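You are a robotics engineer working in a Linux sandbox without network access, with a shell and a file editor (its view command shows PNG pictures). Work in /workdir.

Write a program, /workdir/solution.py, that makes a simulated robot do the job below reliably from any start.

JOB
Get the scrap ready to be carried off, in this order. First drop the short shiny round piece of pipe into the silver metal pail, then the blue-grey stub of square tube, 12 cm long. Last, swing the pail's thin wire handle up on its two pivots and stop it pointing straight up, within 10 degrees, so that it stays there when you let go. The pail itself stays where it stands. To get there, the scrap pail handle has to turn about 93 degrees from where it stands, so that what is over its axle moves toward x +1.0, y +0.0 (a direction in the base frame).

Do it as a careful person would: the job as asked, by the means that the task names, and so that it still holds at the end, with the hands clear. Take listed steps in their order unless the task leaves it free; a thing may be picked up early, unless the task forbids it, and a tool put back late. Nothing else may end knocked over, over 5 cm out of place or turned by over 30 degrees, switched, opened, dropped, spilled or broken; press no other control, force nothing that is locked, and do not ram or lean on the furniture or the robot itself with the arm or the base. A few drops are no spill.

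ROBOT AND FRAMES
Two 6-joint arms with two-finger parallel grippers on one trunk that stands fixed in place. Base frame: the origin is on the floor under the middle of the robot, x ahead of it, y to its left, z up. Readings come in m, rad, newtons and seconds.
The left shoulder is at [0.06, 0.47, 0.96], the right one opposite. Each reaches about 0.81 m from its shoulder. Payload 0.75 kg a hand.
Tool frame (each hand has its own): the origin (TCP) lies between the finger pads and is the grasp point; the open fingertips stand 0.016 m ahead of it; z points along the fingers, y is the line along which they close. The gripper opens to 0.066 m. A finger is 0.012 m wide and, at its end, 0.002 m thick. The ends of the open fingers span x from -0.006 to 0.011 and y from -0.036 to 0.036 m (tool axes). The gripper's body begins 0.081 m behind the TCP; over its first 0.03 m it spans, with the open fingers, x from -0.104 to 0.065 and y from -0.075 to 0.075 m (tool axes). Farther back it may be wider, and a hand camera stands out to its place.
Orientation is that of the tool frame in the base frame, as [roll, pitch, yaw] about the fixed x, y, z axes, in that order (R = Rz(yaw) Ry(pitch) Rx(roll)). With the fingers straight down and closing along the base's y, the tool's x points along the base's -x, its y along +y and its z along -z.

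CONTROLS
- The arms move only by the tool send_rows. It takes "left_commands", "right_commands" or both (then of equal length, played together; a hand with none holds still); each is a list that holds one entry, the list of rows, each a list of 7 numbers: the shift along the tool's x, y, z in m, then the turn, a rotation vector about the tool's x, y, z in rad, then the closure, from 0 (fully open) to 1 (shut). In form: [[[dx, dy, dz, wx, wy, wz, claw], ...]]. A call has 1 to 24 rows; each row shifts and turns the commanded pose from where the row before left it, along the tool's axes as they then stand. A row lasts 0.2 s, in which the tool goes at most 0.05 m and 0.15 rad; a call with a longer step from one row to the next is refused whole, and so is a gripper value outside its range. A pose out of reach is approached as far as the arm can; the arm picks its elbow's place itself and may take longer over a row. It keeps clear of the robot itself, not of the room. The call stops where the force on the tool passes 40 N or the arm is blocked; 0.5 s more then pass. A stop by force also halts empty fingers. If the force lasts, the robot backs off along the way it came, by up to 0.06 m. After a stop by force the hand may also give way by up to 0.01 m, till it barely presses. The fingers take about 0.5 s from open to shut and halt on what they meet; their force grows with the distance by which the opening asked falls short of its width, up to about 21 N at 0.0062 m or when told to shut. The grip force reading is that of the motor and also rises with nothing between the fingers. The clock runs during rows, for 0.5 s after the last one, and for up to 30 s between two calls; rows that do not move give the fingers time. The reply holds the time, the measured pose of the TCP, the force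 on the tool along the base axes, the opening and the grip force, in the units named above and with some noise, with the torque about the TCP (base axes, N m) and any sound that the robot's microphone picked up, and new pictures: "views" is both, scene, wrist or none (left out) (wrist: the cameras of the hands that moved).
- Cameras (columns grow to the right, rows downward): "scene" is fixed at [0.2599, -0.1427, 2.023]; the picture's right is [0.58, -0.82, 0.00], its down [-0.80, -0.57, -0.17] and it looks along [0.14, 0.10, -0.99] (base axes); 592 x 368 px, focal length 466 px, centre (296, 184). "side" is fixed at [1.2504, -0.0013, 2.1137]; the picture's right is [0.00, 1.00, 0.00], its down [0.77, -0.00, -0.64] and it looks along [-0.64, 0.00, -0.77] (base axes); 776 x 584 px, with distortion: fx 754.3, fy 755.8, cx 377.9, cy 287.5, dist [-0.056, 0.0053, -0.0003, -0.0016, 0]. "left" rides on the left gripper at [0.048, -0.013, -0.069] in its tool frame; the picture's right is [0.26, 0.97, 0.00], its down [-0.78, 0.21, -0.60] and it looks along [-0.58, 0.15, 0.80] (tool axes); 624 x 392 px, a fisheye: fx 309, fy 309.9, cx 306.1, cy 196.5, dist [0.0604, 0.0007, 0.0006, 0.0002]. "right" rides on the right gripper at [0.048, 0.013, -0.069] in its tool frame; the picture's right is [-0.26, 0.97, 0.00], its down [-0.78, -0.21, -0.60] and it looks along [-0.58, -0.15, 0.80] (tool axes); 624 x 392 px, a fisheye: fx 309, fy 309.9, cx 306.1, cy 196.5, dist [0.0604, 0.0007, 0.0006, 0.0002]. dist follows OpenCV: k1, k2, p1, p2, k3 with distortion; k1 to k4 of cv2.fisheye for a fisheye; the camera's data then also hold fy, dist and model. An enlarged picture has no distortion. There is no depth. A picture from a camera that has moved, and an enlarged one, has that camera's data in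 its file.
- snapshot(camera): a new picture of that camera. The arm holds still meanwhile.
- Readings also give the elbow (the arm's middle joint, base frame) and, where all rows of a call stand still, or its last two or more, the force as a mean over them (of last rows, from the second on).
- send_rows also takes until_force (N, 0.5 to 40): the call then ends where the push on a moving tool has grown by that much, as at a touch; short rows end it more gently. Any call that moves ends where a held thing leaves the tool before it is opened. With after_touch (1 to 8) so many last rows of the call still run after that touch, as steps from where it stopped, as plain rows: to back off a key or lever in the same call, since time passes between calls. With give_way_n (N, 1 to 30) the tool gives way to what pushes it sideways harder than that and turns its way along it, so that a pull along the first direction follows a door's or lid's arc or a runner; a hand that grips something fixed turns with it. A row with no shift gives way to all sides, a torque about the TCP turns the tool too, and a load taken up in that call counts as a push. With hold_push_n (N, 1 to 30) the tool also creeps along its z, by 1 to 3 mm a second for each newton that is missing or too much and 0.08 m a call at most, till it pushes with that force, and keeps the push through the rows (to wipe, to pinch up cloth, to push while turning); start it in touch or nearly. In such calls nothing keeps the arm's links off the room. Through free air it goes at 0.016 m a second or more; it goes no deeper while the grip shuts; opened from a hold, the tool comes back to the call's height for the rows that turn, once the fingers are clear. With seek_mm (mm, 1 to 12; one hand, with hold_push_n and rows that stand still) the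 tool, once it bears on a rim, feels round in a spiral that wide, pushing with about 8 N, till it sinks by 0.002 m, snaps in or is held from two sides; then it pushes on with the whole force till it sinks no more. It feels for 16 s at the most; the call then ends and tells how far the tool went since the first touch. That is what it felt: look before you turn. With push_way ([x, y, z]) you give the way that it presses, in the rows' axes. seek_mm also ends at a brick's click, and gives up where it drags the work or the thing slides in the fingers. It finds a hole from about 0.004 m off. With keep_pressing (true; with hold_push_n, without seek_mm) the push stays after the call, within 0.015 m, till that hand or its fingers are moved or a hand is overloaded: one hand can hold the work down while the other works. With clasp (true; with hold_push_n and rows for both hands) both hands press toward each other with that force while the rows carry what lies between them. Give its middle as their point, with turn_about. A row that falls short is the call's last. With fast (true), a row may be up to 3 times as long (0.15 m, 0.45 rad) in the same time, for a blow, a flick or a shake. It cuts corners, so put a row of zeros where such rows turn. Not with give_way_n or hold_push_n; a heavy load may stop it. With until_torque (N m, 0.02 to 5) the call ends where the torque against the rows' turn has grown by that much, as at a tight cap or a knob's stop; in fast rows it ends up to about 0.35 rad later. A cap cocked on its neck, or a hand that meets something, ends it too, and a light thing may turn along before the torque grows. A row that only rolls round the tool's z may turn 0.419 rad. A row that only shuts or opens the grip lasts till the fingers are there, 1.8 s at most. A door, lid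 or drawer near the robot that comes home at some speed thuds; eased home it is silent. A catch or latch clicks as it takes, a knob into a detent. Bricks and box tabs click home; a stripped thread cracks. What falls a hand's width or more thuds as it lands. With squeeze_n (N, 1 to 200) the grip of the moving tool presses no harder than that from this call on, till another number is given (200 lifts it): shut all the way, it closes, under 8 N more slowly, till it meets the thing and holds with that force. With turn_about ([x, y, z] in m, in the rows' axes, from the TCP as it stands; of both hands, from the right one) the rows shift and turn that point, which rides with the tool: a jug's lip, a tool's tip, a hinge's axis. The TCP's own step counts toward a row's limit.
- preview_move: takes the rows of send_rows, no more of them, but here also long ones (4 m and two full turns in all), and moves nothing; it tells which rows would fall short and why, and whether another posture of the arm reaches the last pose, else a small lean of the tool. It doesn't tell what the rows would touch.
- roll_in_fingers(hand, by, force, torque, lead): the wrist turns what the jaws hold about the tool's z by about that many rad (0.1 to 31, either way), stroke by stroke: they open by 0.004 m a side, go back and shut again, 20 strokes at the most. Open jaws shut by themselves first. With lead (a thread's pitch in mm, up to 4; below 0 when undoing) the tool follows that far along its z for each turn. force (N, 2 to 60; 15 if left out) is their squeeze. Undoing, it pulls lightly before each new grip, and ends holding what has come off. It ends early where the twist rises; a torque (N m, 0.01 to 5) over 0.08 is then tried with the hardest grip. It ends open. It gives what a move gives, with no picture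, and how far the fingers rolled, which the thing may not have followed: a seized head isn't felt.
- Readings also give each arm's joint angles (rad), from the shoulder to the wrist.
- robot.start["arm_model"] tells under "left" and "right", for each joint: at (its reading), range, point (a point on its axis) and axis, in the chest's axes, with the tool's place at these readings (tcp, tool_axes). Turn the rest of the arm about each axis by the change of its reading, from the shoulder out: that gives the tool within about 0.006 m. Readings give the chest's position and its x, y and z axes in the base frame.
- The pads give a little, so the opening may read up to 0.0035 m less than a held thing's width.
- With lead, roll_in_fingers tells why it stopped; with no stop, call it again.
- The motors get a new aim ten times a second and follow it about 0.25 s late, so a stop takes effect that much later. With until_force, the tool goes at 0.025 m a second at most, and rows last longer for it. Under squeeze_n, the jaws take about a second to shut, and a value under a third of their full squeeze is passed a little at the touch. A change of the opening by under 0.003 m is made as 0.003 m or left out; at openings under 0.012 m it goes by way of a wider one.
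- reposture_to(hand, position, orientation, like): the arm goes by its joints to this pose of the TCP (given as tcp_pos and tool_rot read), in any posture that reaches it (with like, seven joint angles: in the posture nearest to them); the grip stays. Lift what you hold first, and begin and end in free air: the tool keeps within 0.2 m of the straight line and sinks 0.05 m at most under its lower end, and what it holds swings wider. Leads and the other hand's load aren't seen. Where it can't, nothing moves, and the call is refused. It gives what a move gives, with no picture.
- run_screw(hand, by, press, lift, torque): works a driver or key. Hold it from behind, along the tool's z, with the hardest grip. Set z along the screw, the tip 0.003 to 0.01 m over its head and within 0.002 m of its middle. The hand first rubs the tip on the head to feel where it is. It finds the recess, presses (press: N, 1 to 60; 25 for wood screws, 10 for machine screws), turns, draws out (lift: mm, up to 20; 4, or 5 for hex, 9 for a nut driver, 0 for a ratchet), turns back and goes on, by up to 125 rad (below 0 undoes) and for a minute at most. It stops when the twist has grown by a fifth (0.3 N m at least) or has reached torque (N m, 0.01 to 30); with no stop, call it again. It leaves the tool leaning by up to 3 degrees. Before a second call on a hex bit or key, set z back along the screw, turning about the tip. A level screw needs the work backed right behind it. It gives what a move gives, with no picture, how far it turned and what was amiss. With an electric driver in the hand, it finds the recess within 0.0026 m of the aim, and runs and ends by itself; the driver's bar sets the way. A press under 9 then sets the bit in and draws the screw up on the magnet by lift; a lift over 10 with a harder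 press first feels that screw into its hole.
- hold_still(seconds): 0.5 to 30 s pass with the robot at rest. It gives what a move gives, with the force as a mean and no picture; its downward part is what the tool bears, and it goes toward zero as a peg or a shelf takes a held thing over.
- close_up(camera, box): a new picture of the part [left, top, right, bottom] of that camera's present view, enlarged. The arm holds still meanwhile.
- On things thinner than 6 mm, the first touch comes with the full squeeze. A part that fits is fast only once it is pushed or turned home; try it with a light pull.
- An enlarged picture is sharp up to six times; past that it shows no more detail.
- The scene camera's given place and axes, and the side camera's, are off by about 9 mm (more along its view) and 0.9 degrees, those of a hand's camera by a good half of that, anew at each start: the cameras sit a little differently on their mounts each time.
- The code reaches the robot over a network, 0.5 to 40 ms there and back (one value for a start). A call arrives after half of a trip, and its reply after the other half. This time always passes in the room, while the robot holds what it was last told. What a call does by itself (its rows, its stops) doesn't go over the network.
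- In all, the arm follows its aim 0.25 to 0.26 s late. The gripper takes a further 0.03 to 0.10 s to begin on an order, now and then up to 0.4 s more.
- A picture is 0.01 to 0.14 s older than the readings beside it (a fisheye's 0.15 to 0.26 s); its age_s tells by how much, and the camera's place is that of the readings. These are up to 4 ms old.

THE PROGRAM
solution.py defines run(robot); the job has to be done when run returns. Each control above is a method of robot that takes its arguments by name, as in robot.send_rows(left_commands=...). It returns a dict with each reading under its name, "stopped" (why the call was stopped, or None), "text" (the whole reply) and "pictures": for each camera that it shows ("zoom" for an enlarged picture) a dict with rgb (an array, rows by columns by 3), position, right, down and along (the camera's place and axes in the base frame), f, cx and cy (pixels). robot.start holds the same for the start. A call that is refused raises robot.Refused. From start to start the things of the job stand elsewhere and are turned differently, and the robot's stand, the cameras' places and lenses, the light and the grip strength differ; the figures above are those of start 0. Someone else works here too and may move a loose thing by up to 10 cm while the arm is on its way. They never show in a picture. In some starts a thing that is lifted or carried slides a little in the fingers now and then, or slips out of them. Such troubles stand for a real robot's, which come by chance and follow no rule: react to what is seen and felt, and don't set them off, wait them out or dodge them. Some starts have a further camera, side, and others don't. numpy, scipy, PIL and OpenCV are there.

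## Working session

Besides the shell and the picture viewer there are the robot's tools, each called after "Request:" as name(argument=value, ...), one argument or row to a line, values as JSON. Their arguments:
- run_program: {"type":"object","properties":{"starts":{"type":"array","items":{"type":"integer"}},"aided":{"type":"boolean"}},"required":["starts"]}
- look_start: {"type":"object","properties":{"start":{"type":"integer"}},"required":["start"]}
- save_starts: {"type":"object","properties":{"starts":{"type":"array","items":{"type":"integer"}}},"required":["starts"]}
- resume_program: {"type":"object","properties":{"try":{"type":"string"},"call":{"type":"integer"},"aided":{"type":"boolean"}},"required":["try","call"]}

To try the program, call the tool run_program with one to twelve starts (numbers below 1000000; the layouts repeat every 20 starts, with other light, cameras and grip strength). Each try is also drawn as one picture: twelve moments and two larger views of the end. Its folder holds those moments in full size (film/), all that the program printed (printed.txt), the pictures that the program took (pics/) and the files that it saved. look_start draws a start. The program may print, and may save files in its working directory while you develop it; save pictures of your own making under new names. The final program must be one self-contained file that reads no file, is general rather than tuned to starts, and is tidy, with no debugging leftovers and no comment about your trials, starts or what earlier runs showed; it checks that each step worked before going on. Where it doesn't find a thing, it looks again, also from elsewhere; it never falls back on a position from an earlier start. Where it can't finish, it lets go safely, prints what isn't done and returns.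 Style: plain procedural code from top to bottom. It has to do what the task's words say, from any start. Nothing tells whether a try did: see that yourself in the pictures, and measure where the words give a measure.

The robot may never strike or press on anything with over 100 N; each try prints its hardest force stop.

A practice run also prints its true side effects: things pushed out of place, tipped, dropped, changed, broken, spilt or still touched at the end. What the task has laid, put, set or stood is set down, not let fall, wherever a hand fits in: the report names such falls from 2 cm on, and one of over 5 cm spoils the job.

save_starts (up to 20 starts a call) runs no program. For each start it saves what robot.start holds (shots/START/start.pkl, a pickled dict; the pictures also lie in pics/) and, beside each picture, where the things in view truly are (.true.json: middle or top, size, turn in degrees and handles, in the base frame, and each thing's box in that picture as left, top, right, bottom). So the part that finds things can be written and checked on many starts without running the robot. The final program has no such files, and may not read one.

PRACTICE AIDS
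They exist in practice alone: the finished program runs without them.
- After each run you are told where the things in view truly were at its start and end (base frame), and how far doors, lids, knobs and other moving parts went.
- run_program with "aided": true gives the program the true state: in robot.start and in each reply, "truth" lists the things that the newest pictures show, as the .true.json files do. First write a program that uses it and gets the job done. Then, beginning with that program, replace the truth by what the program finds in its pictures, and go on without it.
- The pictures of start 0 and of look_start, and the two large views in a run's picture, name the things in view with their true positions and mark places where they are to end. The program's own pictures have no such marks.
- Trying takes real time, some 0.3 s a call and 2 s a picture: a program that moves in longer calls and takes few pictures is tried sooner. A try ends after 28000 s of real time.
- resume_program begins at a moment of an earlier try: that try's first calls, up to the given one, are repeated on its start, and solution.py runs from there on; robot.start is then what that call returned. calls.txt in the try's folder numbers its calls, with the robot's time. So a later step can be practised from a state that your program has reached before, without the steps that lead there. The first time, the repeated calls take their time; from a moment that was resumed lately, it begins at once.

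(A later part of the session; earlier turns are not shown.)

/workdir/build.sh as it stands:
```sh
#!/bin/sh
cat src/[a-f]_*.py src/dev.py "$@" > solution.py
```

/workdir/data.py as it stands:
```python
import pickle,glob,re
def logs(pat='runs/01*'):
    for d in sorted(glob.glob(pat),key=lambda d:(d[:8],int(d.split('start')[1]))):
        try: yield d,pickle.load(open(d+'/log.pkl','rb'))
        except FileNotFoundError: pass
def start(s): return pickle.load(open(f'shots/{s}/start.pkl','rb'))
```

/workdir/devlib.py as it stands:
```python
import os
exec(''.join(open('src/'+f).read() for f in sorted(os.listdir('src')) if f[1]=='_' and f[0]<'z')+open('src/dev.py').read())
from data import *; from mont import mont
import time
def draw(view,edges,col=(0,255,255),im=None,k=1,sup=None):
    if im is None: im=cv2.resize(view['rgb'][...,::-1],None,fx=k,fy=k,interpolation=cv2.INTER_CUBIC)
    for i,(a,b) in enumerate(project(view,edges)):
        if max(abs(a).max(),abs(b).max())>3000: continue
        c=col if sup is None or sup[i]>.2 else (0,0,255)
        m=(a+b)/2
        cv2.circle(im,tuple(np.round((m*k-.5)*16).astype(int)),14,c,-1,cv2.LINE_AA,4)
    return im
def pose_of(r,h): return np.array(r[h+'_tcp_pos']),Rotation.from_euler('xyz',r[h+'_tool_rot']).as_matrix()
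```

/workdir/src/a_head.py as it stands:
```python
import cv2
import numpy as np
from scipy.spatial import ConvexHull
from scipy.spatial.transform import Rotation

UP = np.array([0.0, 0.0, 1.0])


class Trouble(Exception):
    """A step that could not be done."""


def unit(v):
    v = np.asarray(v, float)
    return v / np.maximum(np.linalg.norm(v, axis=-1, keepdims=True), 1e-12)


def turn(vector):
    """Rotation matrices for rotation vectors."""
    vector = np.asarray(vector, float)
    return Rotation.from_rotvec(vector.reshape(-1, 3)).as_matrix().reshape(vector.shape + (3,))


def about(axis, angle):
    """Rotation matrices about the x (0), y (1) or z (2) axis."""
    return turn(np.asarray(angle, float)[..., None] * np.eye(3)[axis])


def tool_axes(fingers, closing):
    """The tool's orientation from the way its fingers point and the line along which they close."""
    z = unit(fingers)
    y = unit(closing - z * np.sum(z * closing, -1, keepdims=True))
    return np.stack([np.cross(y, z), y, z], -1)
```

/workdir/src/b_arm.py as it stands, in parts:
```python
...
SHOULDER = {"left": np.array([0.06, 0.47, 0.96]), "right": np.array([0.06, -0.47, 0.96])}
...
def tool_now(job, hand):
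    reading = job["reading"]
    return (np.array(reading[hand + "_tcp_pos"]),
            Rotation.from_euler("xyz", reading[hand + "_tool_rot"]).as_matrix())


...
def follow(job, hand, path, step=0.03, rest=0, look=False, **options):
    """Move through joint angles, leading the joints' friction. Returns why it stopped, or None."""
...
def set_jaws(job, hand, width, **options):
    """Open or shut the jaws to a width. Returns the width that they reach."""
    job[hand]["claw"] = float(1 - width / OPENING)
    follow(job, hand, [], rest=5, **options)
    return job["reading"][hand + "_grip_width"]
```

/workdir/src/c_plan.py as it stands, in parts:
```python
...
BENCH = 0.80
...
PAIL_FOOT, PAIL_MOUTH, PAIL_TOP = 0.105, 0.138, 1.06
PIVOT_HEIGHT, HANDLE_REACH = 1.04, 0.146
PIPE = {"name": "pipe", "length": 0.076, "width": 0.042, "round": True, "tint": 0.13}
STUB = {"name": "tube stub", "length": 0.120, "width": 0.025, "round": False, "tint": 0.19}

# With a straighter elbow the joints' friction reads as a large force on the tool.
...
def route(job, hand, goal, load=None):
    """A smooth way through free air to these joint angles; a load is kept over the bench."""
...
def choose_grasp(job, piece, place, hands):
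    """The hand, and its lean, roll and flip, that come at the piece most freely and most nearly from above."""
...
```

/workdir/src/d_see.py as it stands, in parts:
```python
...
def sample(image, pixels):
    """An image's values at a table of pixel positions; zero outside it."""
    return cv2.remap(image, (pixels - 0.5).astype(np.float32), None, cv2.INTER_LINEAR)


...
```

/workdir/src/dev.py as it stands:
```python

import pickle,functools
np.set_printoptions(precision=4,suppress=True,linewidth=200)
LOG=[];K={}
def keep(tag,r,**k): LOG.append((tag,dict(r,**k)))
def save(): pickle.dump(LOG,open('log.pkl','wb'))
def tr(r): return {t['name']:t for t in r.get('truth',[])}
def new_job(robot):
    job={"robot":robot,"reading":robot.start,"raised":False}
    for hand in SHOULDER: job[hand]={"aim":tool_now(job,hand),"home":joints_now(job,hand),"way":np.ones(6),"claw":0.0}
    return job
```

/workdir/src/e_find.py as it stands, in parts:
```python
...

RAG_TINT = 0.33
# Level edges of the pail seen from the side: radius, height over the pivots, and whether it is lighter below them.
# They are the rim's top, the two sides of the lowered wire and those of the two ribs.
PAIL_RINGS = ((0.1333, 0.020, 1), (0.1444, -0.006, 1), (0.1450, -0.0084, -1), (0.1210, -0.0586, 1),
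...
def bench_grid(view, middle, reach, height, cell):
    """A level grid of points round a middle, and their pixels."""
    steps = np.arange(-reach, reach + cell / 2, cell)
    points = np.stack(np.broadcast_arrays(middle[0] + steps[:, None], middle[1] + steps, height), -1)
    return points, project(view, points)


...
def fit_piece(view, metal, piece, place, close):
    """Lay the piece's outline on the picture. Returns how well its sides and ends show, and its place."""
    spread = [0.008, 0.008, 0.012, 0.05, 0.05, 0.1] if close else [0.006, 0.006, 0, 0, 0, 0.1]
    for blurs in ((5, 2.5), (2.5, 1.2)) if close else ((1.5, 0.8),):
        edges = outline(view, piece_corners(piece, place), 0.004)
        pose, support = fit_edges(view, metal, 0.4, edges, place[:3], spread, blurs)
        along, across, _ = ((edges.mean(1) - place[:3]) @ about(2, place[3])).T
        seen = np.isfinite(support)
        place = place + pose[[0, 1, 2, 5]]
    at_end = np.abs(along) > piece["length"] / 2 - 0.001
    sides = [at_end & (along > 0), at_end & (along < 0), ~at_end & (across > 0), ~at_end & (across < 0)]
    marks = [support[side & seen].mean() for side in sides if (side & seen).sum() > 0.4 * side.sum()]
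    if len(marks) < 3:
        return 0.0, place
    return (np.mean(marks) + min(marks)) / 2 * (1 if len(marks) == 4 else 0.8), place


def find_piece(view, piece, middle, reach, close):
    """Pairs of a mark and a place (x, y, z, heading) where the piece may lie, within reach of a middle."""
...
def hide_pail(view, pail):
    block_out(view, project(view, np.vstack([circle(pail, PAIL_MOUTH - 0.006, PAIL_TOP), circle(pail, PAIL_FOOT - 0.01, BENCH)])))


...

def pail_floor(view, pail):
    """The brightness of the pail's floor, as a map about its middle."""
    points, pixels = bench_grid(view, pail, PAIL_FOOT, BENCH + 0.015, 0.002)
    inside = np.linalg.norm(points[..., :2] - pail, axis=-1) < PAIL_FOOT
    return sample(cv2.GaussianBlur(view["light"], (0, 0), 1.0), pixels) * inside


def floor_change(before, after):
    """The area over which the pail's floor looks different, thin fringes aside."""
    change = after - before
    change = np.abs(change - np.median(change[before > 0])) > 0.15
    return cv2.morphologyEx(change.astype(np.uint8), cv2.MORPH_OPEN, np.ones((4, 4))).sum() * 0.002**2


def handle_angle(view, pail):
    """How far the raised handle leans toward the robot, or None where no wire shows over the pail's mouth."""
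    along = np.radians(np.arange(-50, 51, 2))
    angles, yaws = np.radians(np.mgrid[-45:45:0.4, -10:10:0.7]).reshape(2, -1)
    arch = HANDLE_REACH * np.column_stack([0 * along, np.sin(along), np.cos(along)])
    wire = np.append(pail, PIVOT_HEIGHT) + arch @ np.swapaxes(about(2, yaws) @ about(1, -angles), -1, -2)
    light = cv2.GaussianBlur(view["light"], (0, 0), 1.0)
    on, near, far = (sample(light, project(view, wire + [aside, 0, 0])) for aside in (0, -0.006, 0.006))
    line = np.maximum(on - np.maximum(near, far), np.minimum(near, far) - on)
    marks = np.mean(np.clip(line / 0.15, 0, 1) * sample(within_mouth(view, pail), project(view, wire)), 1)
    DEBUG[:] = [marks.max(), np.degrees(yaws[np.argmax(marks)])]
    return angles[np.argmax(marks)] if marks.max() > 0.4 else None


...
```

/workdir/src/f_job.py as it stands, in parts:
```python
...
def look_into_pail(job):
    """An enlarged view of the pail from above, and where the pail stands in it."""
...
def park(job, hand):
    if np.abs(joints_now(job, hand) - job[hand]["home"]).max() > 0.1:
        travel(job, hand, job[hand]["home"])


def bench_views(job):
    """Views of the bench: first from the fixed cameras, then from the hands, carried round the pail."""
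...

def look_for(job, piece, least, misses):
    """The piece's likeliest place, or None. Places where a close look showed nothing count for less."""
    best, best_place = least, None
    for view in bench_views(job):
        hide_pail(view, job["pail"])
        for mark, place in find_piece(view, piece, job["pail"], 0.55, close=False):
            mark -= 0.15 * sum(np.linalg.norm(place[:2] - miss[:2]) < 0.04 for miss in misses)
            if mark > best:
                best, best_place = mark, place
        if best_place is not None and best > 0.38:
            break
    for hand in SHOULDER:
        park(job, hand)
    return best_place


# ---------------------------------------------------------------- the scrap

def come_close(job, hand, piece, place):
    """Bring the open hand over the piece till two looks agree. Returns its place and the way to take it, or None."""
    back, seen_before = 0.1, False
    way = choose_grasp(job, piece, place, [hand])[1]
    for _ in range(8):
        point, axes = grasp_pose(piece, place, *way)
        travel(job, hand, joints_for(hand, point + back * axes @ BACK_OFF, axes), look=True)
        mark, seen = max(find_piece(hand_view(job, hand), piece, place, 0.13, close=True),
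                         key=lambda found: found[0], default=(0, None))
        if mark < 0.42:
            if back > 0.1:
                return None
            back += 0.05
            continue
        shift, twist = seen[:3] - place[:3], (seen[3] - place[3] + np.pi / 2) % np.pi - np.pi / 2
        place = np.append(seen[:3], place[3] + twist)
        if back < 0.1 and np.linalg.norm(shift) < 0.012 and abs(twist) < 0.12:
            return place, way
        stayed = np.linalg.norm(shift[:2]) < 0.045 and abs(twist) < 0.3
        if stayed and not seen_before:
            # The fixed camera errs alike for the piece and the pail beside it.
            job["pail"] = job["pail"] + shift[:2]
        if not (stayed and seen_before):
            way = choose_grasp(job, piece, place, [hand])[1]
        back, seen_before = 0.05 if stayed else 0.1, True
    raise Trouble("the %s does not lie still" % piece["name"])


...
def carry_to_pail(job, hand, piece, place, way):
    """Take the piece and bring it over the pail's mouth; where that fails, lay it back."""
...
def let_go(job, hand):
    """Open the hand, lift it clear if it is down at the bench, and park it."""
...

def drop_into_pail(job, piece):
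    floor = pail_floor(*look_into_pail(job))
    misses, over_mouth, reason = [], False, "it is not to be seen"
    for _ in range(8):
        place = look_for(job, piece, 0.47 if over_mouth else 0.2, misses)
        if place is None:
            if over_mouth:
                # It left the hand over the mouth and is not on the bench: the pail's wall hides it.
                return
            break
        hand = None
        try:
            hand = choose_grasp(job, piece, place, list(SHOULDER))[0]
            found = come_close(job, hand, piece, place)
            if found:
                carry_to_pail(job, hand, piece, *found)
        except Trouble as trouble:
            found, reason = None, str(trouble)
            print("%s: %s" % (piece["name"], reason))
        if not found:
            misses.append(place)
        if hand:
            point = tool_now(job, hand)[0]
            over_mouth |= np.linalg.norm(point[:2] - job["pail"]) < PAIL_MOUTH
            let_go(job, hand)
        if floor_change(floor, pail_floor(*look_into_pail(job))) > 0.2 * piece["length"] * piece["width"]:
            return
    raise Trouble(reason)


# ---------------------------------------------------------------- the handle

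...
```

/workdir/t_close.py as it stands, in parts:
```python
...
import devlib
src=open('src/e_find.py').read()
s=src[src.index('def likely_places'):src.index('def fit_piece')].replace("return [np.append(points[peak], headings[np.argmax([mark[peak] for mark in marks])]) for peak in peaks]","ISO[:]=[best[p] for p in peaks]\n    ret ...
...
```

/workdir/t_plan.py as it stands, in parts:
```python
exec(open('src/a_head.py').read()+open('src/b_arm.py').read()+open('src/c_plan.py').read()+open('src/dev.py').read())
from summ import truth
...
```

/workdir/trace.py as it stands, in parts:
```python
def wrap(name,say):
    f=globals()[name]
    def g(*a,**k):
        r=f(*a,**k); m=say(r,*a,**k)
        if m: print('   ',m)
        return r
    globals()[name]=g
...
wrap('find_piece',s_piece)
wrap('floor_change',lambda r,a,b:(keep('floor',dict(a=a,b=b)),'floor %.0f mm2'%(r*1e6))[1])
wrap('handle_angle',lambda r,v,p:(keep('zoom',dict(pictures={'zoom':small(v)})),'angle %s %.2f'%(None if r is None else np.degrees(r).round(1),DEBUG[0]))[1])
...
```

```bash
cd /workdir && cp -r src src_v1 && python3 - <<'EOF'
import re
def sub(f,a,b):
    s=open(f).read(); assert s.count(a)==1,(f,a,s.count(a)); open(f,'w').write(s.replace(a,b))
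def between(f,a,b,new):
    s=open(f).read(); i=s.index(a); j=s.index(b,i); open(f,'w').write(s[:i]+new+s[j:])
sub('src/c_plan.py','''PIPE = {"name": "pipe", "length": 0.076, "width": 0.042, "round": True, "tint": 0.13}
STUB = {"name": "tube stub", "length": 0.120, "width": 0.025, "round": False, "tint": 0.19}
''','''# Tint is how much bluer a piece is than the bench; sure is a mark for its outline that like things fall short of.
PIPE = {"name": "pipe", "length": 0.076, "width": 0.042, "round": True, "tint": 0.13, "sure": 0.44}
STUB = {"name": "tube stub", "length": 0.120, "width": 0.025, "round": False, "tint": 0.19, "sure": 0.49}
''')
sub('src/e_find.py','''    if len(marks) < 3:
''','''    if len(marks) < 3 or abs(place[2] - BENCH - piece["width"] / 2) > 0.03:
''')
between('src/e_find.py','def pail_floor','def handle_angle','''def pail_floor(view, pail):
    """The brightness of the pail's floor in red light, in which both pieces are darker than it."""
    points, pixels = bench_grid(view, pail, PAIL_FOOT, BENCH + 0.015, FLOOR_CELL)
    red = cv2.GaussianBlur(np.log(view["rgb"][..., 0].astype(np.float32) + 15), (0, 0), 1.0)
    return sample(red, pixels)[np.linalg.norm(points[..., :2] - pail, axis=-1) < PAIL_FOOT]


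def newly_covered(before, after):
    """How much more of the pail's floor is covered; a piece that only rolls bares as much as it covers."""
    darker = before - after - np.median(before - after)
    return np.sum(np.sign(darker) * (np.abs(darker) > 0.12)) * FLOOR_CELL**2


''')
sub('src/e_find.py','RAG_TINT = 0.33\n','RAG_TINT = 0.33\nFLOOR_CELL = 0.002\n')
between('src/f_job.py','def look_for','# ---------------------------------------------------------------- the scrap','''def look_for(job, piece, misses):
    """The piece's likeliest place, or None, and whether it is sure. Places that were tried in vain count for less."""
    best, best_place = 0.25, None
    for view in bench_views(job):
        hide_pail(view, job["pail"])
        for mark, place in find_piece(view, piece, job["pail"], 0.55, close=False):
            mark -= 0.12 * sum(np.linalg.norm(place[:2] - miss[:2]) < 0.04 for miss in misses)
            if mark > best:
                best, best_place = mark, place
        if best > piece["sure"]:
            break
    for hand in SHOULDER:
        park(job, hand)
    return best_place, best > piece["sure"]


''')
sub('src/f_job.py','def come_close(job, hand, piece, place):','def come_close(job, hand, piece, place, sure):')
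sub('src/f_job.py','''        if mark < 0.42:
''','''        sure = sure or mark > piece["sure"]
        if mark < (0.37 if sure else piece["sure"]):
''')
between('src/f_job.py','def drop_into_pail','# ---------------------------------------------------------------- the handle','''def drop_into_pail(job, piece):
    floor = pail_floor(*look_into_pail(job))
    misses, released, landed, reason = [], False, False, "it is not to be seen"
    for _ in range(8):
        place, sure = look_for(job, piece, misses)
        # With only one of the two signs, the piece also has to be gone from the bench.
        if (released or landed) and not sure:
            return
        if place is None:
            break
        hand, found = None, None
        try:
            hand = choose_grasp(job, piece, place, list(SHOULDER))[0]
            found = come_close(job, hand, piece, place, sure)
            if found:
                carry_to_pail(job, hand, piece, *found)
                released = True
        except Trouble as trouble:
            reason = str(trouble)
            print("%s: %s" % (piece["name"], reason))
        if not found:
            misses.append(place)
        if hand:
            let_go(job, hand)
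        landed = newly_covered(floor, pail_floor(*look_into_pail(job))) > 0.25 * piece["length"] * piece["width"]
        if released and landed:
            return
    raise Trouble(reason)


''')
sub('trace.py',"wrap('floor_change',lambda r,a,b:(keep('floor',dict(a=a,b=b)),'floor %.0f mm2'%(r*1e6))[1])","wrap('newly_covered',lambda r,a,b:'floor %.0f mm2'%(r*1e6))")
EOF
cat > e10.py <<'EOF'
_travel=travel; DROPPED=set(); RNG=[None]
def travel(job,hand,goal,load=None,look=False):
    if load is not None and hand not in DROPPED:
        DROPPED.add(hand)
        way=route(job,hand,goal,load); k=int(RNG[0].integers(1,len(way)-1))
        follow(job,hand,way[:k],0.03)
        job[hand]['claw']=0.2
        r=follow(job,hand,way[k:k+2],0.03)
        print('   TEST DROP',k,len(way),tool_now(job,hand)[0])
        set_jaws(job,hand,0)
        raise Trouble('test drop')
    return _travel(job,hand,goal,load,look)
def raise_handle(job): pass
_run2=run
def run(robot):
    RNG[0]=np.random.default_rng(int(robot.start['pictures']['scene']['rgb'].sum())+SEED); _run2(robot)
SEED=0
EOF
./build.sh trace.py e10.py; python3 -c "import solution"
```

```text
(no output)
```

Request:
run_program(
  starts=[20,21,22,23,24,26],
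)

```text
start 20: the program ran to its end; ended at 211 s after 100 calls; force stops 0; side effects: none; picture: runs/017_start20/film.png
truly, at the start (base frame, m): pipe offcut middle [0.464, 0.14, 0.821], turned -161.0 degrees; scrap pail middle [0.57, -0.05, 0.93], turned -90.0 degrees; marked tube stub middle [0.43, -0.29, 0.812], turned -90.0 degrees; scrap pail handle middle [0.477, -0.05, 1.035], turned to 93.0 degrees (shut 93.0, open -93.0); lid middle [0.5, 0.57, 0.919], turned -90.0 degrees; paint brush middle [0.37, 0.55, 0.808], turned -88.0 degrees; primer tin middle [0.5, 0.57, 0.858], turned -90.0 degrees; rag middle [0.492, 0.356, 0.804], its own corners [[0.367, 0.447, 0.802], [0.403, 0.231, 0.804], [0.618, 0.269, 0.803], [0.584, 0.479, 0.803]], 100% lying open
truly, at the end (base frame, m): pipe offcut middle [0.872, -0.071, 0.821], turned -152.0 degrees; scrap pail middle [0.571, -0.051, 0.93], turned -90.0 degrees; marked tube stub middle [0.43, -0.29, 0.812], turned -90.0 degrees; scrap pail handle middle [0.478, -0.05, 1.035], turned to 93.0 degrees (shut 93.0, open -93.0); lid middle [0.5, 0.57, 0.919], turned -90.0 degrees; paint brush middle [0.37, 0.55, 0.808], turned -88.0 degrees; primer tin middle [0.5, 0.57, 0.858], turned -90.0 degrees; rag middle [0.492, 0.356, 0.804], its own corners [[0.367, 0.447, 0.802], [0.403, 0.231, 0.804], [0.618, 0.269, 0.803], [0.584, 0.479, 0.803]], 100% lying open
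truly, parts that move: scrap pail handle turns from 93 (shut) to -93 (open) degrees: 93 at the start, 93 to 93 on the way, 93 at the end
805] 31
    pipe close 0.50 [392  98 820] 19
    pipe close 0.52 [392 100 823] 21
    pipe close 0.46 [389 100 822] 21
    left shut 0.0403 t 19 F [-2.2, 3.9, 3.2]
   TEST DROP 16 23 [0.4793 0.0788 1.1838]
    left shut 0.0000 t 27 F [-7.4, 9.1, -5.5]
pipe: test drop
    floor -32 mm2
    pipe far 0.22 [ 425 -321  821] 96
    pipe far 0.25 [ 720 -339  821] 134
    pipe far 0.06 [296 411 821] 147
    pipe far 0.11 [316 346 821] 92
    pipe far 0.21 [ 419 -277  821] 98
    pipe far 0.29 [ 674 -399  821] 132
    pipe far 0.19 [ 695 -385  821] 129
    pipe far 0.22 [ 398 -527  821] 50
    pipe far 0.19 [ 744 -293  821] 61
    pipe far 0.19 [ 715 -327  821] 46
    pipe far 0.15 [ 728 -296  821] 50
    pipe far 0.33 [ 493 -501  821] 141
    pipe close 
    pipe close 0.10 [ 500 -605  813] 192
    floor -20 mm2
    pipe far 0.22 [ 425 -321  821] 96
    pipe far 0.25 [ 720 -338  821] 134
    pipe far 0.23 [584 477 821] 102
    pipe far 0.10 [316 341 821] 92
    pipe far 0.22 [ 425 -321  821] 97
    pipe far 0.32 [ 675 -400  821] 132
    pipe far 0.13 [ 421 -292  821] 99
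    pipe far 0.22 [ 400 -528  821] 49
    pipe far 0.11 [ 424 -289  821] 99
    pipe far 0.19 [ 715 -327  821] 47
    pipe far 0.12 [ 734 -287  821] 48
    pipe far 0.28 [ 491 -497  821] 139
    pipe close 0.00 [ 730 -335  769] 136
    pipe close 0.00 [ 728 -338  763] 134
    floor -24 mm2
    pipe far 0.21 [ 419 -277  821] 97
    pipe far 0.25 [ 720 -338  821] 134
    pipe far 0.10 [591 437 821] 162
    pipe far 0.08 [377 235 821] 17
    pipe far 0.20 [ 419 -277  821] 98
    pipe far 0.32 [ 674 -399  821] 130
    pipe far 0.13 [ 422 -332  821] 78
    pipe far 0.21 [ 398 -528  821] 50
    pipe far 0.17 [ 743 -293  821] 61
    pipe far 0.19 [ 715 -327  821] 46
    pipe far 0.13 [ 747 -274  821] 48
    pipe far 0.32 [ 491 -501  821] 140
    pipe close 0.00 [ 784 -384  743] 135
    pipe close 0.00 [ 784 -385  734] 135
    floor -32 mm2
    pipe far 0.21 [ 424 -321  821] 98
    pipe far 0.25 [ 720 -338  821] 134
    pipe far 0.08 [295 408 821] 161
    pipe far 0.09 [316 340 821] 92
    pipe far 0.21 [ 419 -277  821] 97
    pipe far 0.28 [ 673 -400  821] 131
    pipe far 0.13 [ 423 -330  821] 78
    pipe far 0.21 [ 402 -527  821] 54
    pipe far 0.12 [ 736 -290  821] 73
    pipe far 0.19 [ 715 -327  821] 47
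    pipe far 0.12 [ 735 -287  821] 48
    pipe far 0.31 [ 492 -500  821] 141
not done: drop the pipe into the pail; drop the tube stub into the pail; stand the handle upright (test drop)
    Fmax 32

start 21: the program ran to its end; ended at 505 s after 219 calls; force stops 0; side effects: none; picture: runs/017_start21/film.png
truly, at the start (base frame, m): pipe offcut middle [0.421, 0.235, 0.821], turned -153.0 degrees; scrap pail middle [0.47, 0.0, 0.93], turned -90.0 degrees; marked tube stub middle [0.33, -0.24, 0.812], turned -90.0 degrees; scrap pail handle middle [0.377, 0.0, 1.035], turned to 93.0 degrees (shut 93.0, open -93.0); lid middle [0.4, 0.62, 0.919], turned -90.0 degrees; primer tin middle [0.4, 0.62, 0.858], turned -90.0 degrees; paint brush middle [0.27, 0.6, 0.808], turned -88.0 degrees; rag middle [0.392, 0.406, 0.804], its own corners [[0.267, 0.497, 0.802], [0.303, 0.281, 0.804], [0.518, 0.319, 0.803], [0.484, 0.529, 0.803]], 100% lying open; wire brush middle [0.56, 0.6, 0.82], turned -87.0 degrees
truly, at the end (base frame, m): pipe offcut middle [0.513, -0.039, 0.825], turned 124.0 degrees; scrap pail middle [0.47, 0.0, 0.93], turned -90.0 degrees; marked tube stub middle [0.476, -0.155, 0.812], turned -169.0 degrees; scrap pail handle middle [0.377, 0.0, 1.035], turned to 93.0 degrees (shut 93.0, open -93.0); lid middle [0.4, 0.62, 0.919], turned -90.0 degrees; primer tin middle [0.4, 0.62, 0.858], turned -90.0 degrees; paint brush middle [0.27, 0.6, 0.808], turned -88.0 degrees; rag middle [0.392, 0.406, 0.804], its own corners [[0.267, 0.497, 0.802], [0.303, 0.281, 0.804], [0.517, 0.32, 0.803], [0.484, 0.529, 0.803]], 100% lying open; wire brush middle [0.56, 0.6, 0.82], turned -87.0 degrees
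truly, parts that move: scrap pail handle turns from 93 (shut) to -93 (open) degrees: 93 at the start, 93 to 93 on the way, 93 at the end
b far 0.44 [ 483 -133  812] 10 | 0.40 [ 756 -380  812] 138
    tube stub far 0.48 [ 464 -163  812] 9
    tube stub far 0.44 [ 483 -133  812] 10 | 0.41 [ 704 -336  812] 140
    tube stub far 0.24 [ 613 -252  812] 48
    tube stub far 0.44 [ 483 -133  812] 9 | 0.40 [ 756 -380  812] 138
    tube stub close 0.40 [ 649 -273  830] 149
    tube stub close 0.42 [ 648 -274  829] 150 | 0.40 [ 688 -386  791] 137
    floor 272 mm2
    tube stub far 0.43 [ 483 -133  812] 9 | 0.40 [ 679 -244  812] 153
    tube stub far 0.55 [ 474 -153  812] 10
    tube stub far 0.19 [700 466 812] -0
    tube stub far 0.16 [274 541 812] 37
    tube stub far 0.43 [ 483 -133  812] 8 | 0.40 [ 756 -379  812] 138
    tube stub far 0.13 [650 520 812] 101
    tube stub far 0.43 [ 483 -133  812] 8 | 0.40 [ 679 -244  812] 153
    tube stub far 0.14 [429 359 812] 26
    tube stub far 0.43 [ 483 -133  812] 10 | 0.40 [ 679 -244  812] 153
    tube stub far 0.40 [ 461 -151  812] 9
    tube stub far 0.36 [ 462 -170  812] 10
    tube stub far 0.43 [ 484 -133  812] 8 | 0.40 [ 756 -380  812] 138
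    tube stub far 0.48 [ 464 -163  812] 9
    tube stub far 0.43 [ 484 -133  812] 8 | 0.41 [ 705 -336  812] 140
    tube stub far 0.24 [ 613 -253  812] 49
    tube stub far 0.43 [ 483 -133  812] 10 | 0.40 [ 679 -244  812] 153
tube stub: no hand can get at the tube stub
    floor 176 mm2
    tube stub far 0.43 [ 483 -133  812] 9 | 0.40 [ 679 -244  812] 152
    tube stub far 0.56 [ 474 -153  812] 10
    tube stub far 0.18 [701 466 812] -0
    tube stub far 0.17 [272 541 812] 37
    tube stub far 0.43 [ 483 -133  812] 9 | 0.40 [ 679 -244  812] 152
    tube stub far 0.13 [651 520 812] 101
    tube stub far 0.43 [ 483 -133  812] 10 | 0.40 [ 756 -380  812] 138
    tube stub far 0.10 [613 513 812] 101
    tube stub far 0.43 [ 483 -133  812] 9 | 0.40 [ 756 -380  812] 138
    tube stub far 0.40 [ 462 -151  812] 9
    tube stub far 0.30 [ 462 -171  812] 10
    tube stub far 0.44 [ 483 -133  812] 9 | 0.40 [ 756 -380  812] 138
    tube stub far 0.49 [ 464 -163  812] 9
    tube stub far 0.44 [ 483 -133  812] 9 | 0.41 [ 703 -335  812] 140
    tube stub far 0.24 [ 613 -253  812] 48
    tube stub far 0.44 [ 483 -133  812] 10 | 0.40 [ 756 -380  812] 138
    tube stub close 0.39 [ 635 -336  791] 138 | 0.33 [ 652 -276  827] 149
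    tube stub close 0.33 [ 649 -277  827] 149 | 0.33 [ 667 -369  785] 137
    floor 324 mm2
not done: drop the tube stub into the pail; stand the handle upright (no hand can get at the tube stub)
    Fmax 35

start 22: the program ran to its end; ended at 309 s after 140 calls; force stops 0; side effects: none; picture: runs/017_start22/film.png
truly, at the start (base frame, m): pipe offcut middle [0.353, 0.315, 0.821], turned 135.0 degrees; scrap pail middle [0.52, 0.1, 0.93], turned -90.0 degrees; marked tube stub middle [0.38, -0.14, 0.812], turned -90.0 degrees; scrap pail handle middle [0.427, 0.1, 1.035], turned to 93.0 degrees (shut 93.0, open -93.0); rag middle [0.442, 0.506, 0.804], its own corners [[0.317, 0.597, 0.802], [0.353, 0.381, 0.804], [0.568, 0.419, 0.803], [0.534, 0.629, 0.803]], 100% lying open; paint brush middle [0.32, 0.7, 0.808], turned -88.0 degrees; primer tin middle [0.45, 0.72, 0.858], turned -90.0 degrees
truly, at the end (base frame, m): pipe offcut middle [0.564, 0.058, 0.825], turned 136.0 degrees; scrap pail middle [0.52, 0.1, 0.93], turned -90.0 degrees; marked tube stub middle [0.716, -0.709, 0.812], turned 79.0 degrees; scrap pail handle middle [0.427, 0.1, 1.035], turned to 93.0 degrees (shut 93.0, open -93.0); lid middle [0.45, 0.72, 0.919], turned -90.0 degrees; rag middle [0.442, 0.506, 0.804], its own corners [[0.317, 0.597, 0.802], [0.353, 0.381, 0.804], [0.568, 0.419, 0.803], [0.534, 0.629, 0.803]], 100% lying open; paint brush middle [0.32, 0.7, 0.808], turned -88.0 degrees; primer tin middle [0.45, 0.72, 0.858], turned -90.0 degrees
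truly, parts that move: scrap pail handle turns from 93 (shut) to -93 (open) degrees: 93 at the start, 93 to 93 on the way, 93 at the end
137
    tube stub far 0.26 [ 685 -138  812] 50
    tube stub far 0.30 [ 678 -224  812] 134
    tube stub far 0.15 [ 683 -140  812] 49
    tube stub far 0.31 [ 679 -224  812] 137
tube stub: no hand can get at the tube stub
    floor 116 mm2
    tube stub far 0.31 [ 679 -224  812] 137
    tube stub far 0.34 [ 738 -254  812] 140
    tube stub far 0.14 [729 612 812] 6
    tube stub far 0.12 [728 596 812] 17
    tube stub far 0.30 [ 679 -224  812] 137
    tube stub far 0.12 [536 567 812] 100
    tube stub far 0.30 [ 679 -224  812] 137
    tube stub far 0.16 [535 563 812] 100
    tube stub far 0.31 [ 679 -224  812] 138
    tube stub far 
    tube stub far 0.25 [ 692 -205  812] 138
    tube stub far 0.29 [ 679 -224  812] 137
    tube stub far 0.26 [ 684 -138  812] 50
    tube stub far 0.30 [ 678 -224  812] 135
    tube stub far 0.14 [ 685 -139  812] 49
    tube stub far 0.31 [ 679 -224  812] 137
tube stub: no hand can get at the tube stub
    floor 20 mm2
    tube stub far 0.26 [ 676 -156  812] 49
    tube stub far 0.33 [ 736 -252  812] 140
    tube stub far 0.14 [541 580 812] 100
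    tube stub far 0.12 [555 476 812] 94
    tube stub far 0.27 [ 676 -156  812] 49
    tube stub far 0.12 [536 566 812] 99
    tube stub far 0.31 [ 679 -224  812] 137
    tube stub far 0.15 [535 563 812] 99
    tube stub far 0.27 [ 676 -156  812] 49
    tube stub far 
    tube stub far 0.23 [ 691 -204  812] 138
    tube stub far 0.27 [ 676 -156  812] 49
    tube stub far 0.25 [ 684 -138  812] 50
    tube stub far 0.27 [ 676 -156  812] 49
    tube stub far 0.15 [ 685 -140  812] 49
    tube stub far 0.27 [ 676 -155  812] 49
    tube stub close 0.40 [ 686 -214  809] 138
    tube stub close 0.42 [ 685 -211  784] 139
    floor 16 mm2
    tube stub far 0.27 [ 676 -156  812] 49
    tube stub far 0.33 [ 736 -253  812] 140
    tube stub far 0.13 [727 612 812] 4
    tube stub far 0.12 [553 476 812] 93
    tube stub far 0.27 [ 676 -156  812] 49
    tube stub far 0.12 [536 567 812] 100
    tube stub far 0.27 [ 676 -156  812] 49
    tube stub far 0.15 [536 564 812] 100
    tube stub far 0.27 [ 676 -156  812] 49
    tube stub far 
    tube stub far 0.24 [ 689 -204  812] 138
    tube stub far 0.31 [ 679 -224  812] 137
    tube stub far 0.26 [ 683 -138  812] 50
    tube stub far 0.27 [ 676 -156  812] 49
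    tube stub far 0.16 [ 684 -140  812] 49
    tube stub far 0.27 [ 675 -156  812] 49
not done: drop the tube stub into the pail; stand the handle upright (no hand can get at the tube stub)
    Fmax 27

start 23: the program ran to its end; ended at 419 s after 178 calls; force stops 0; side effects: none; picture: runs/017_start23/film.png
truly, at the start (base frame, m): pipe offcut middle [0.508, 0.261, 0.821], turned -167.0 degrees; scrap pail middle [0.52, 0.05, 0.93], turned -90.0 degrees; marked tube stub middle [0.38, -0.19, 0.812], turned -90.0 degrees; scrap pail handle middle [0.427, 0.05, 1.035], turned to 93.0 degrees (shut 93.0, open -93.0); lid middle [0.45, 0.67, 0.919], turned -90.0 degrees; rag middle [0.442, 0.456, 0.804], its own corners [[0.317, 0.547, 0.802], [0.353, 0.331, 0.804], [0.568, 0.369, 0.803], [0.534, 0.579, 0.803]], 100% lying open; paint brush middle [0.32, 0.65, 0.808], turned -88.0 degrees; primer tin middle [0.45, 0.67, 0.858], turned -90.0 degrees
truly, at the end (base frame, m): pipe offcut middle [0.459, 0.052, 0.825], turned -110.0 degrees; scrap pail middle [0.521, 0.05, 0.93], turned -90.0 degrees; marked tube stub middle [0.875, 0.1, 0.812], turned 56.0 degrees; scrap pail handle middle [0.428, 0.05, 1.035], turned to 93.0 degrees (shut 93.0, open -93.0); lid middle [0.45, 0.67, 0.919], turned -90.0 degrees; rag middle [0.442, 0.456, 0.804], its own corners [[0.317, 0.547, 0.802], [0.353, 0.331, 0.804], [0.568, 0.369, 0.803], [0.534, 0.579, 0.803]], 100% lying open; paint brush middle [0.32, 0.65, 0.808], turned -88.0 degrees; primer tin middle [0.45, 0.67, 0.858], turned -90.0 degrees
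truly, parts that move: scrap pail handle turns from 93 (shut) to -93 (open) degrees: 93 at the start, 93 to 93 on the way, 93 at the end
b far 0.13 [534 499 812] 101
    tube stub far 0.41 [ 691 -270  812] 138 | 0.37 [ 707 -226  812] 152
    tube stub far 0.14 [ 757 -340  812] -10
    tube stub far 0.25 [ 684 -256  812] 138
    tube stub far 0.41 [ 691 -270  812] 138 | 0.37 [ 707 -226  812] 152
    tube stub far 0.31 [ 725 -200  812] -24
    tube stub far 0.41 [ 691 -271  812] 138 | 0.37 [ 707 -227  812] 152
    tube stub far 0.23 [ 681 -189  812] 49
    tube stub far 0.41 [ 691 -271  812] 138 | 0.37 [ 707 -226  812] 152
tube stub: no hand can get at the tube stub
    floor 368 mm2
    tube stub far 0.41 [ 692 -271  812] 138 | 0.37 [ 707 -226  812] 152
    tube stub far 0.44 [ 707 -272  812] 139
    tube stub far 0.15 [545 524 812] 100
    tube stub far 0.17 [509 357 812] 12
    tube stub far 0.40 [ 692 -271  812] 139 | 0.37 [ 707 -226  812] 152
    tube stub far 0.13 [553 417 812] 99
    tube stub far 0.40 [ 692 -271  812] 139 | 0.37 [ 707 -226  812] 152
    tube stub far 0.14 [532 509 812] 100
    tube stub far 0.41 [ 692 -271  812] 139 | 0.37 [ 707 -226  812] 152
    tube stub far 0.05 [ 700 -391  812] 150
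    tube stub far 0.25 [ 685 -257  812] 138
    tube stub far 0.41 [ 692 -271  812] 138 | 0.37 [ 707 -227  812] 152
    tube stub far 0.31 [ 725 -199  812] -25
    tube stub far 0.41 [ 692 -271  812] 138 | 0.37 [ 707 -226  812] 152
    tube stub far 0.24 [ 681 -190  812] 48
    tube stub far 0.41 [ 692 -271  812] 138 | 0.38 [ 707 -226  812] 152
tube stub: no hand can get at the tube stub
    floor -188 mm2
    tube stub far 0.41 [ 691 -270  812] 138 | 0.37 [ 707 -226  812] 152
    tube stub far 0.43 [ 708 -272  812] 139
    tube stub far 0.15 [747 552 812] 1
    tube stub far 0.17 [510 357 812] 12
    tube stub far 0.41 [ 691 -271  812] 138 | 0.37 [ 707 -226  812] 152
    tube stub far 0.10 [727 548 812] 7
    tube stub far 0.41 [ 692 -271  812] 138 | 0.37 [ 707 -226  812] 152
    tube stub far 0.14 [532 508 812] 100
    tube stub far 0.41 [ 691 -271  812] 138 | 0.37 [ 707 -226  812] 152
    tube stub far 0.06 [ 710 -394  812] 171
    tube stub far 0.25 [ 685 -255  812] 138
    tube stub far 0.41 [ 691 -270  812] 138 | 0.37 [ 707 -227  812] 152
    tube stub far 0.32 [ 724 -199  812] -25
    tube stub far 0.41 [ 691 -271  812] 138 | 0.37 [ 707 -226  812] 152
    tube stub far 0.13 [ 660 -230  812] 70
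    tube stub far 0.41 [ 692 -271  812] 138 | 0.37 [ 707 -226  812] 152
not done: drop the tube stub into the pail; stand the handle upright (no hand can get at the tube stub)
    Fmax 28

start 24: the program ran to its end; ended at 195 s after 100 calls; force stops 0; side effects: none; picture: runs/017_start24/film.png
truly, at the start (base frame, m): pipe offcut middle [0.393, 0.156, 0.821], turned 96.0 degrees; scrap pail middle [0.52, -0.05, 0.93], turned -90.0 degrees; marked tube stub middle [0.38, -0.29, 0.812], turned -90.0 degrees; scrap pail handle middle [0.427, -0.05, 1.035], turned to 93.0 degrees (shut 93.0, open -93.0); lid middle [0.45, 0.57, 0.919], turned -90.0 degrees; paint brush middle [0.32, 0.55, 0.808], turned -88.0 degrees; primer tin middle [0.45, 0.57, 0.858], turned -90.0 degrees; rag middle [0.442, 0.356, 0.804], its own corners [[0.317, 0.447, 0.802], [0.353, 0.231, 0.804], [0.568, 0.269, 0.803], [0.534, 0.479, 0.803]], 100% lying open
truly, at the end (base frame, m): pipe offcut middle [0.516, -0.061, 0.842], turned -159.0 degrees; scrap pail middle [0.52, -0.05, 0.93], turned -90.0 degrees; marked tube stub middle [0.563, -0.065, 0.816], turned 52.0 degrees; scrap pail handle middle [0.428, -0.05, 1.035], turned to 93.0 degrees (shut 93.0, open -93.0); lid middle [0.45, 0.57, 0.919], turned -90.0 degrees; paint brush middle [0.32, 0.55, 0.808], turned -88.0 degrees; primer tin middle [0.45, 0.57, 0.858], turned -90.0 degrees; rag middle [0.442, 0.356, 0.804], its own corners [[0.317, 0.447, 0.802], [0.353, 0.231, 0.804], [0.568, 0.269, 0.803], [0.534, 0.479, 0.803]], 100% lying open
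truly, parts that move: scrap pail handle turns from 93 (shut) to -93 (open) degrees: 93 at the start, 93 to 93 on the way, 93 at the end
-3.7]
pipe: test drop
    floor -516 mm2
    pipe far 0.59 [505 168 821] 21
    pipe close 0.60 [512 176 819] 19
    pipe close 0.56 [512 176 819] 19
    left shut 0.0415 t 52 F [3.6, -0.3, 7.3]
    floor 884 mm2
done: drop the pipe into the pail
    tube stub far 0.61 [ 368 -295  812] 90 | 0.39 [ 675 -370  812] 137
    tube stub close 0.61 [ 382 -284  813] 86
    tube stub close 0.62 [ 381 -286  812] 86
    right shut 0.0243 t 82 F [-5.3, -3.5, 5.0]
    STOP stopped in row 5 (right hand): the held thing left the tool; the commanded pose is now the at [ 0.3807 -0.2881  0.8826] q [ 0.52  0.19  1.94 -0.01  1.01 -0.98]
tube stub: the right arm stopped: stopped in row 5 (right hand): the held thing left the tool; the commanded pose is now the measured one
    floor -224 mm2
    tube stub far 0.61 [ 361 -299  812] 86 | 0.39 [ 675 -370  812] 137
    tube stub close 0.60 [ 376 -288  813] 83
    tube stub close 0.62 [ 374 -290  813] 83
    right shut 0.0244 t 103 F [-10.6, -4.8, 3.2]
   TEST DROP 8 20 [ 0.4862 -0.3066  1.0583]
    right shut 0.0000 t 110 F [-9.0, -5.4, -5.1]
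tube stub: test drop
    floor -304 mm2
    tube stub far 0.60 [ 456 -340  812] 123 | 0.39 [ 675 -370  812] 137
    tube stub close 0.62 [ 466 -333  811] 120
    tube stub close 0.62 [ 466 -334  810] 120
    right shut 0.0243 t 131 F [-7.8, -2.2, 4.0]
    STOP stopped in row 5 (right hand): the held thing left the tool; the commanded pose is now the at [ 0.4656 -0.3352  0.8821] q [0.28 0.37 1.68 0.1  1.12 1.29]
tube stub: the right arm stopped: stopped in row 5 (right hand): the held thing left the tool; the commanded pose is now the measured one
    floor -320 mm2
    tube stub far 0.59 [ 428 -352  812] 123 | 0.39 [ 675 -370  812] 137
    tube stub close 0.62 [ 437 -346  810] 121
    tube stub close 0.63 [ 438 -347  809] 121
    right shut 0.0243 t 154 F [-9.3, -2.4, 2.9]
    STOP stopped in row 5 (right hand): the held thing left the tool; the commanded pose is now the at [ 0.4367 -0.348   0.8811] q [0.31 0.26 1.84 0.   1.03 1.34]
tube stub: the right arm stopped: stopped in row 5 (right hand): the held thing left the tool; the commanded pose is now the measured one
    floor -12 mm2
    tube stub far 0.60 [ 425 -354  812] 122 | 0.39 [ 675 -370  812] 137
    tube stub close 0.61 [ 434 -348  809] 120
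    tube stub close 0.63 [ 436 -348  811] 120
    right shut 0.0243 t 178 F [-6.9, -1.0, 4.8]
    floor 2632 mm2
done: drop the tube stub into the pail
done: stand the handle upright
    Fmax 30

start 26: the program ran to its end; ended at 179 s after 90 calls; force stops 0; side effects: none; picture: runs/017_start26/film.png
truly, at the start (base frame, m): pipe offcut middle [0.268, 0.226, 0.821], turned -6.0 degrees; scrap pail middle [0.47, 0.0, 0.93], turned -90.0 degrees; marked tube stub middle [0.33, -0.24, 0.812], turned -90.0 degrees; scrap pail handle middle [0.377, 0.0, 1.035], turned to 93.0 degrees (shut 93.0, open -93.0); lid middle [0.4, 0.62, 0.919], turned -90.0 degrees; primer tin middle [0.4, 0.62, 0.858], turned -90.0 degrees; rag middle [0.392, 0.406, 0.804], its own corners [[0.267, 0.497, 0.802], [0.303, 0.281, 0.804], [0.518, 0.319, 0.803], [0.484, 0.529, 0.803]], 100% lying open; paint brush middle [0.27, 0.6, 0.808], turned -88.0 degrees; wire brush middle [0.56, 0.6, 0.82], turned -87.0 degrees
truly, at the end (base frame, m): pipe offcut middle [0.511, -0.042, 0.825], turned -35.0 degrees; scrap pail middle [0.47, 0.0, 0.93], turned -90.0 degrees; marked tube stub middle [0.481, 0.033, 0.816], turned -116.0 degrees; scrap pail handle middle [0.378, 0.0, 1.035], turned to 93.0 degrees (shut 93.0, open -93.0); paint brush middle [0.27, 0.6, 0.808], turned -88.0 degrees; rag middle [0.392, 0.406, 0.804], its own corners [[0.267, 0.497, 0.802], [0.303, 0.281, 0.804], [0.518, 0.319, 0.803], [0.484, 0.529, 0.803]], 100% lying open; wire brush middle [0.56, 0.6, 0.82], turned -87.0 degrees
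truly, parts that move: scrap pail handle turns from 93 (shut) to -93 (open) degrees: 93 at the start, 93 to 93 on the way, 93 at the end
    pipe far 0.41 [275 234 821] -3
    pipe far 0.41 [264 219 821] -6
    pipe far 0.14 [662 476 821] 163
    pipe far 0.40 [270 221 821] 171
    pipe far 0.41 [275 234 821] -4
    pipe far 0.11 [659 471 821] 27
    pipe far 0.41 [275 234 821] -4
    pipe far 0.25 [468 322 821] 8
    pipe far 0.41 [275 235 821] -3
    pipe far 0.15 [ 635 -441  821] 51
    pipe far 0.36 [ 776 -463  821] 132
    pipe far 0.40 [275 235 821] -4
    pipe far 0.14 [ 359 -212  821] 86
    pipe far 0.41 [275 234 821] -3
    pipe far 0.10 [ 213 -408  821] 86
    pipe far 0.41 [275 234 821] -4
    pipe close 0.49 [268 221 821] -7
    pipe close 0.42 [268 223 821] -8
    left shut 0.0406 t 61 F [-6.8, 6.0, 1.8]
   TEST DROP 5 21 [0.3667 0.2417 1.0403]
    left shut 0.0000 t 68 F [4.8, -4.9, -3.0]
pipe: test drop
    floor 0 mm2
    pipe far 0.22 [ 625 -290  821] 132
    pipe far 0.58 [475 215 821] 170
    pipe close 0.60 [483 220 822] -12
    pipe close 0.59 [482 222 822] -11
    left shut 0.0418 t 85 F [-10.1, 5.7, 3.3]
    floor 3904 mm2
done: drop the pipe into the pail
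    tube stub far 0.52 [ 338 -233  812] 90 | 0.40 [ 671 -259  812] 152
    tube stub close 0.58 [ 339 -230  812] 85
    tube stub close 0.58 [ 333 -230  813] 85
    right shut 0.0245 t 116 F [-7.2, -6.3, 1.8]
    STOP stopped in row 7 (right hand): the held thing left the tool; the commanded pose is now the at [ 0.3866 -0.2926  0.9541] q [ 0.51 -0.03  1.98 -0.02  0.97 -0.55]
   TEST DROP 7 19 [ 0.4237 -0.2509  1.0515]
    right shut 0.0000 t 124 F [3.7, 1.1, -5.7]
tube stub: test drop
    floor -48 mm2
    tube stub far 0.57 [ 348 -273  812] 46 | 0.40 [ 671 -259  812] 152
    tube stub close 0.60 [ 349 -274  815] 42
    tube stub close 0.62 [ 345 -273  813] 42
    right shut 0.0245 t 142 F [-9.3, -8.0, 2.3]
    STOP stopped in row 5 (right hand): the held thing left the tool; the commanded pose is now the at [ 0.3436 -0.2727  0.8839] q [ 0.61  0.12  2.04 -0.01  0.98 -0.12]
tube stub: the right arm stopped: stopped in row 5 (right hand): the held thing left the tool; the commanded pose is now the measured one
    floor -12 mm2
    tube stub far 0.56 [ 346 -270  812] 52 | 0.40 [ 670 -259  812] 152
    tube stub close 0.60 [ 347 -270  815] 47
    tube stub close 0.63 [ 343 -269  813] 47
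    right shut 0.0245 t 162 F [-8.2, -7.5, 2.2]
    floor 4736 mm2
done: drop the tube stub into the pail
done: stand the handle upright
    Fmax 29
```

```bash
cd /workdir && grep -h -B3 "left the tool; the commanded pose is now the at\|left the tool; the commanded pose is now the  at" runs/017_start2[0-3]/printed.txt | grep STOP | cut -c1-200; cat > t_mv.py <<'EOF'
from devlib import *
# moves by the other worker, and the best false close candidates
for d,L in logs('runs/01[347]*'):
    P=[r for t,r in L if t=='piece' and r['found']]
    for a,b in zip(P,P[1:]):
        fa,fb=max(a['found'],key=lambda f:f[0]),max(b['found'],key=lambda f:f[0])
        if b['close'] and a['piece']==b['piece'] and fa[0]>.4 and fb[0]>.4 and .035<np.linalg.norm(fa[1][:2]-fb[1][:2])<.15:
            print(d[5:],a['piece']['name'],'close' if a['close'] else 'far',(fa[1][:2]*1000).round(),((fb[1]-fa[1])[:2]*1000).round(),round((np.degrees(fb[1][3]-fa[1][3])+90)%180-90))
F={'pipe':[],'tube stub':[]}
for d,L in logs('runs/01[347]*'):
    for t,r in L:
        if t=='piece' and r['close'] and r['found']:
            f=sorted(r['found'],key=lambda f:-f[0])
            if f[0][0]>.45 and f[0][1][0]<.58: F[r['piece']['name']].append(max([0]+[m for m,p in f if np.linalg.norm(p[:2]-f[0][1][:2])>.04 and abs(p[2]-.817)<.03]))
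for k in F: print(k,np.sort(F[k])[-8:].round(2))
EOF
python3 t_mv.py; cat t_plan.py | head -30
```

```text
    STOP stopped in row 5 (left hand): the held thing left the tool; the commanded pose is now the  at [0.4189 0.2239 0.8882] q [-0.53  0.42  1.57 -0.16  1.23  2.11]
    STOP stopped in row 5 (left hand): the held thing left the tool; the commanded pose is now the  at [0.504  0.3084 0.8906] q [-0.35  0.48  1.45  0.    1.2   0.94]
013_start102 pipe close [368. 317.] [ 41. -57.] -8
013_start103 tube stub close [ 379. -184.] [50.  9.] 5
014_start108 pipe close [455. 220.] [-13. -57.] -7
014_start113 pipe close [386. 121.] [ -6. -71.] 40
014_start115 tube stub far [ 362. -152.] [-28.  24.] -2
017_start21 pipe far [428. 258.] [ -4. -41.] 5
017_start21 pipe far [420. 294.] [ -6. -42.] 6
017_start21 pipe far [514. 342.] [  0. -38.] 8
017_start21 pipe far [512. 342.] [ -0. -37.] 8
pipe [0.11 0.12 0.12 0.12 0.12 0.19 0.2  0.2 ]
tube stub [0.   0.   0.   0.03 0.04 0.05 0.08 0.14]
exec(open('src/a_head.py').read()+open('src/b_arm.py').read()+open('src/c_plan.py').read()+open('src/dev.py').read())
from summ import truth
import time
for s in range(20):
    class R: start=pickle.load(open(f'shots/{s}/start.pkl','rb'))
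    job=new_job(R); T=truth(s); job['pail']=np.array(T['scrap pail']['centre'][:2])
    for piece,n in((PIPE,'pipe offcut'),(STUB,'marked tube stub')):
        t0=time.time()
        place=np.r_[T[n]['centre'],np.radians(T[n]['yaw'])]
        h,w=choose_grasp(job,piece,place,['left','right'])
        p,A=grasp_pose(piece,place,*w); q=joints_for(h,p,A)
        load=load_balls(piece,w[0]); rel=choose_release(job,h,load)
        P,Ax=arm_at(h,rel[-1])[:2]
        way=route(job,h,joints_for(h,p+.1*A@BACK_OFF,A))
        print(s,job['pail'],piece['name'][:4],h,np.degrees(w[:2]).round(),w[2],'gap %.3f'%clearance(h,q,job['pail'],low=True),'q',q.round(2),'rel',(P-np.r_[job['pail'],0]).round(3),'tilt %.0f'%np.degrees(np.arccos(-Ax[2,2])),'gap %.3f'%clearance(h,rel,job['pail'],load).min(),rel[-1].round(2),'t %.1f'%(time.time()-t0))
```

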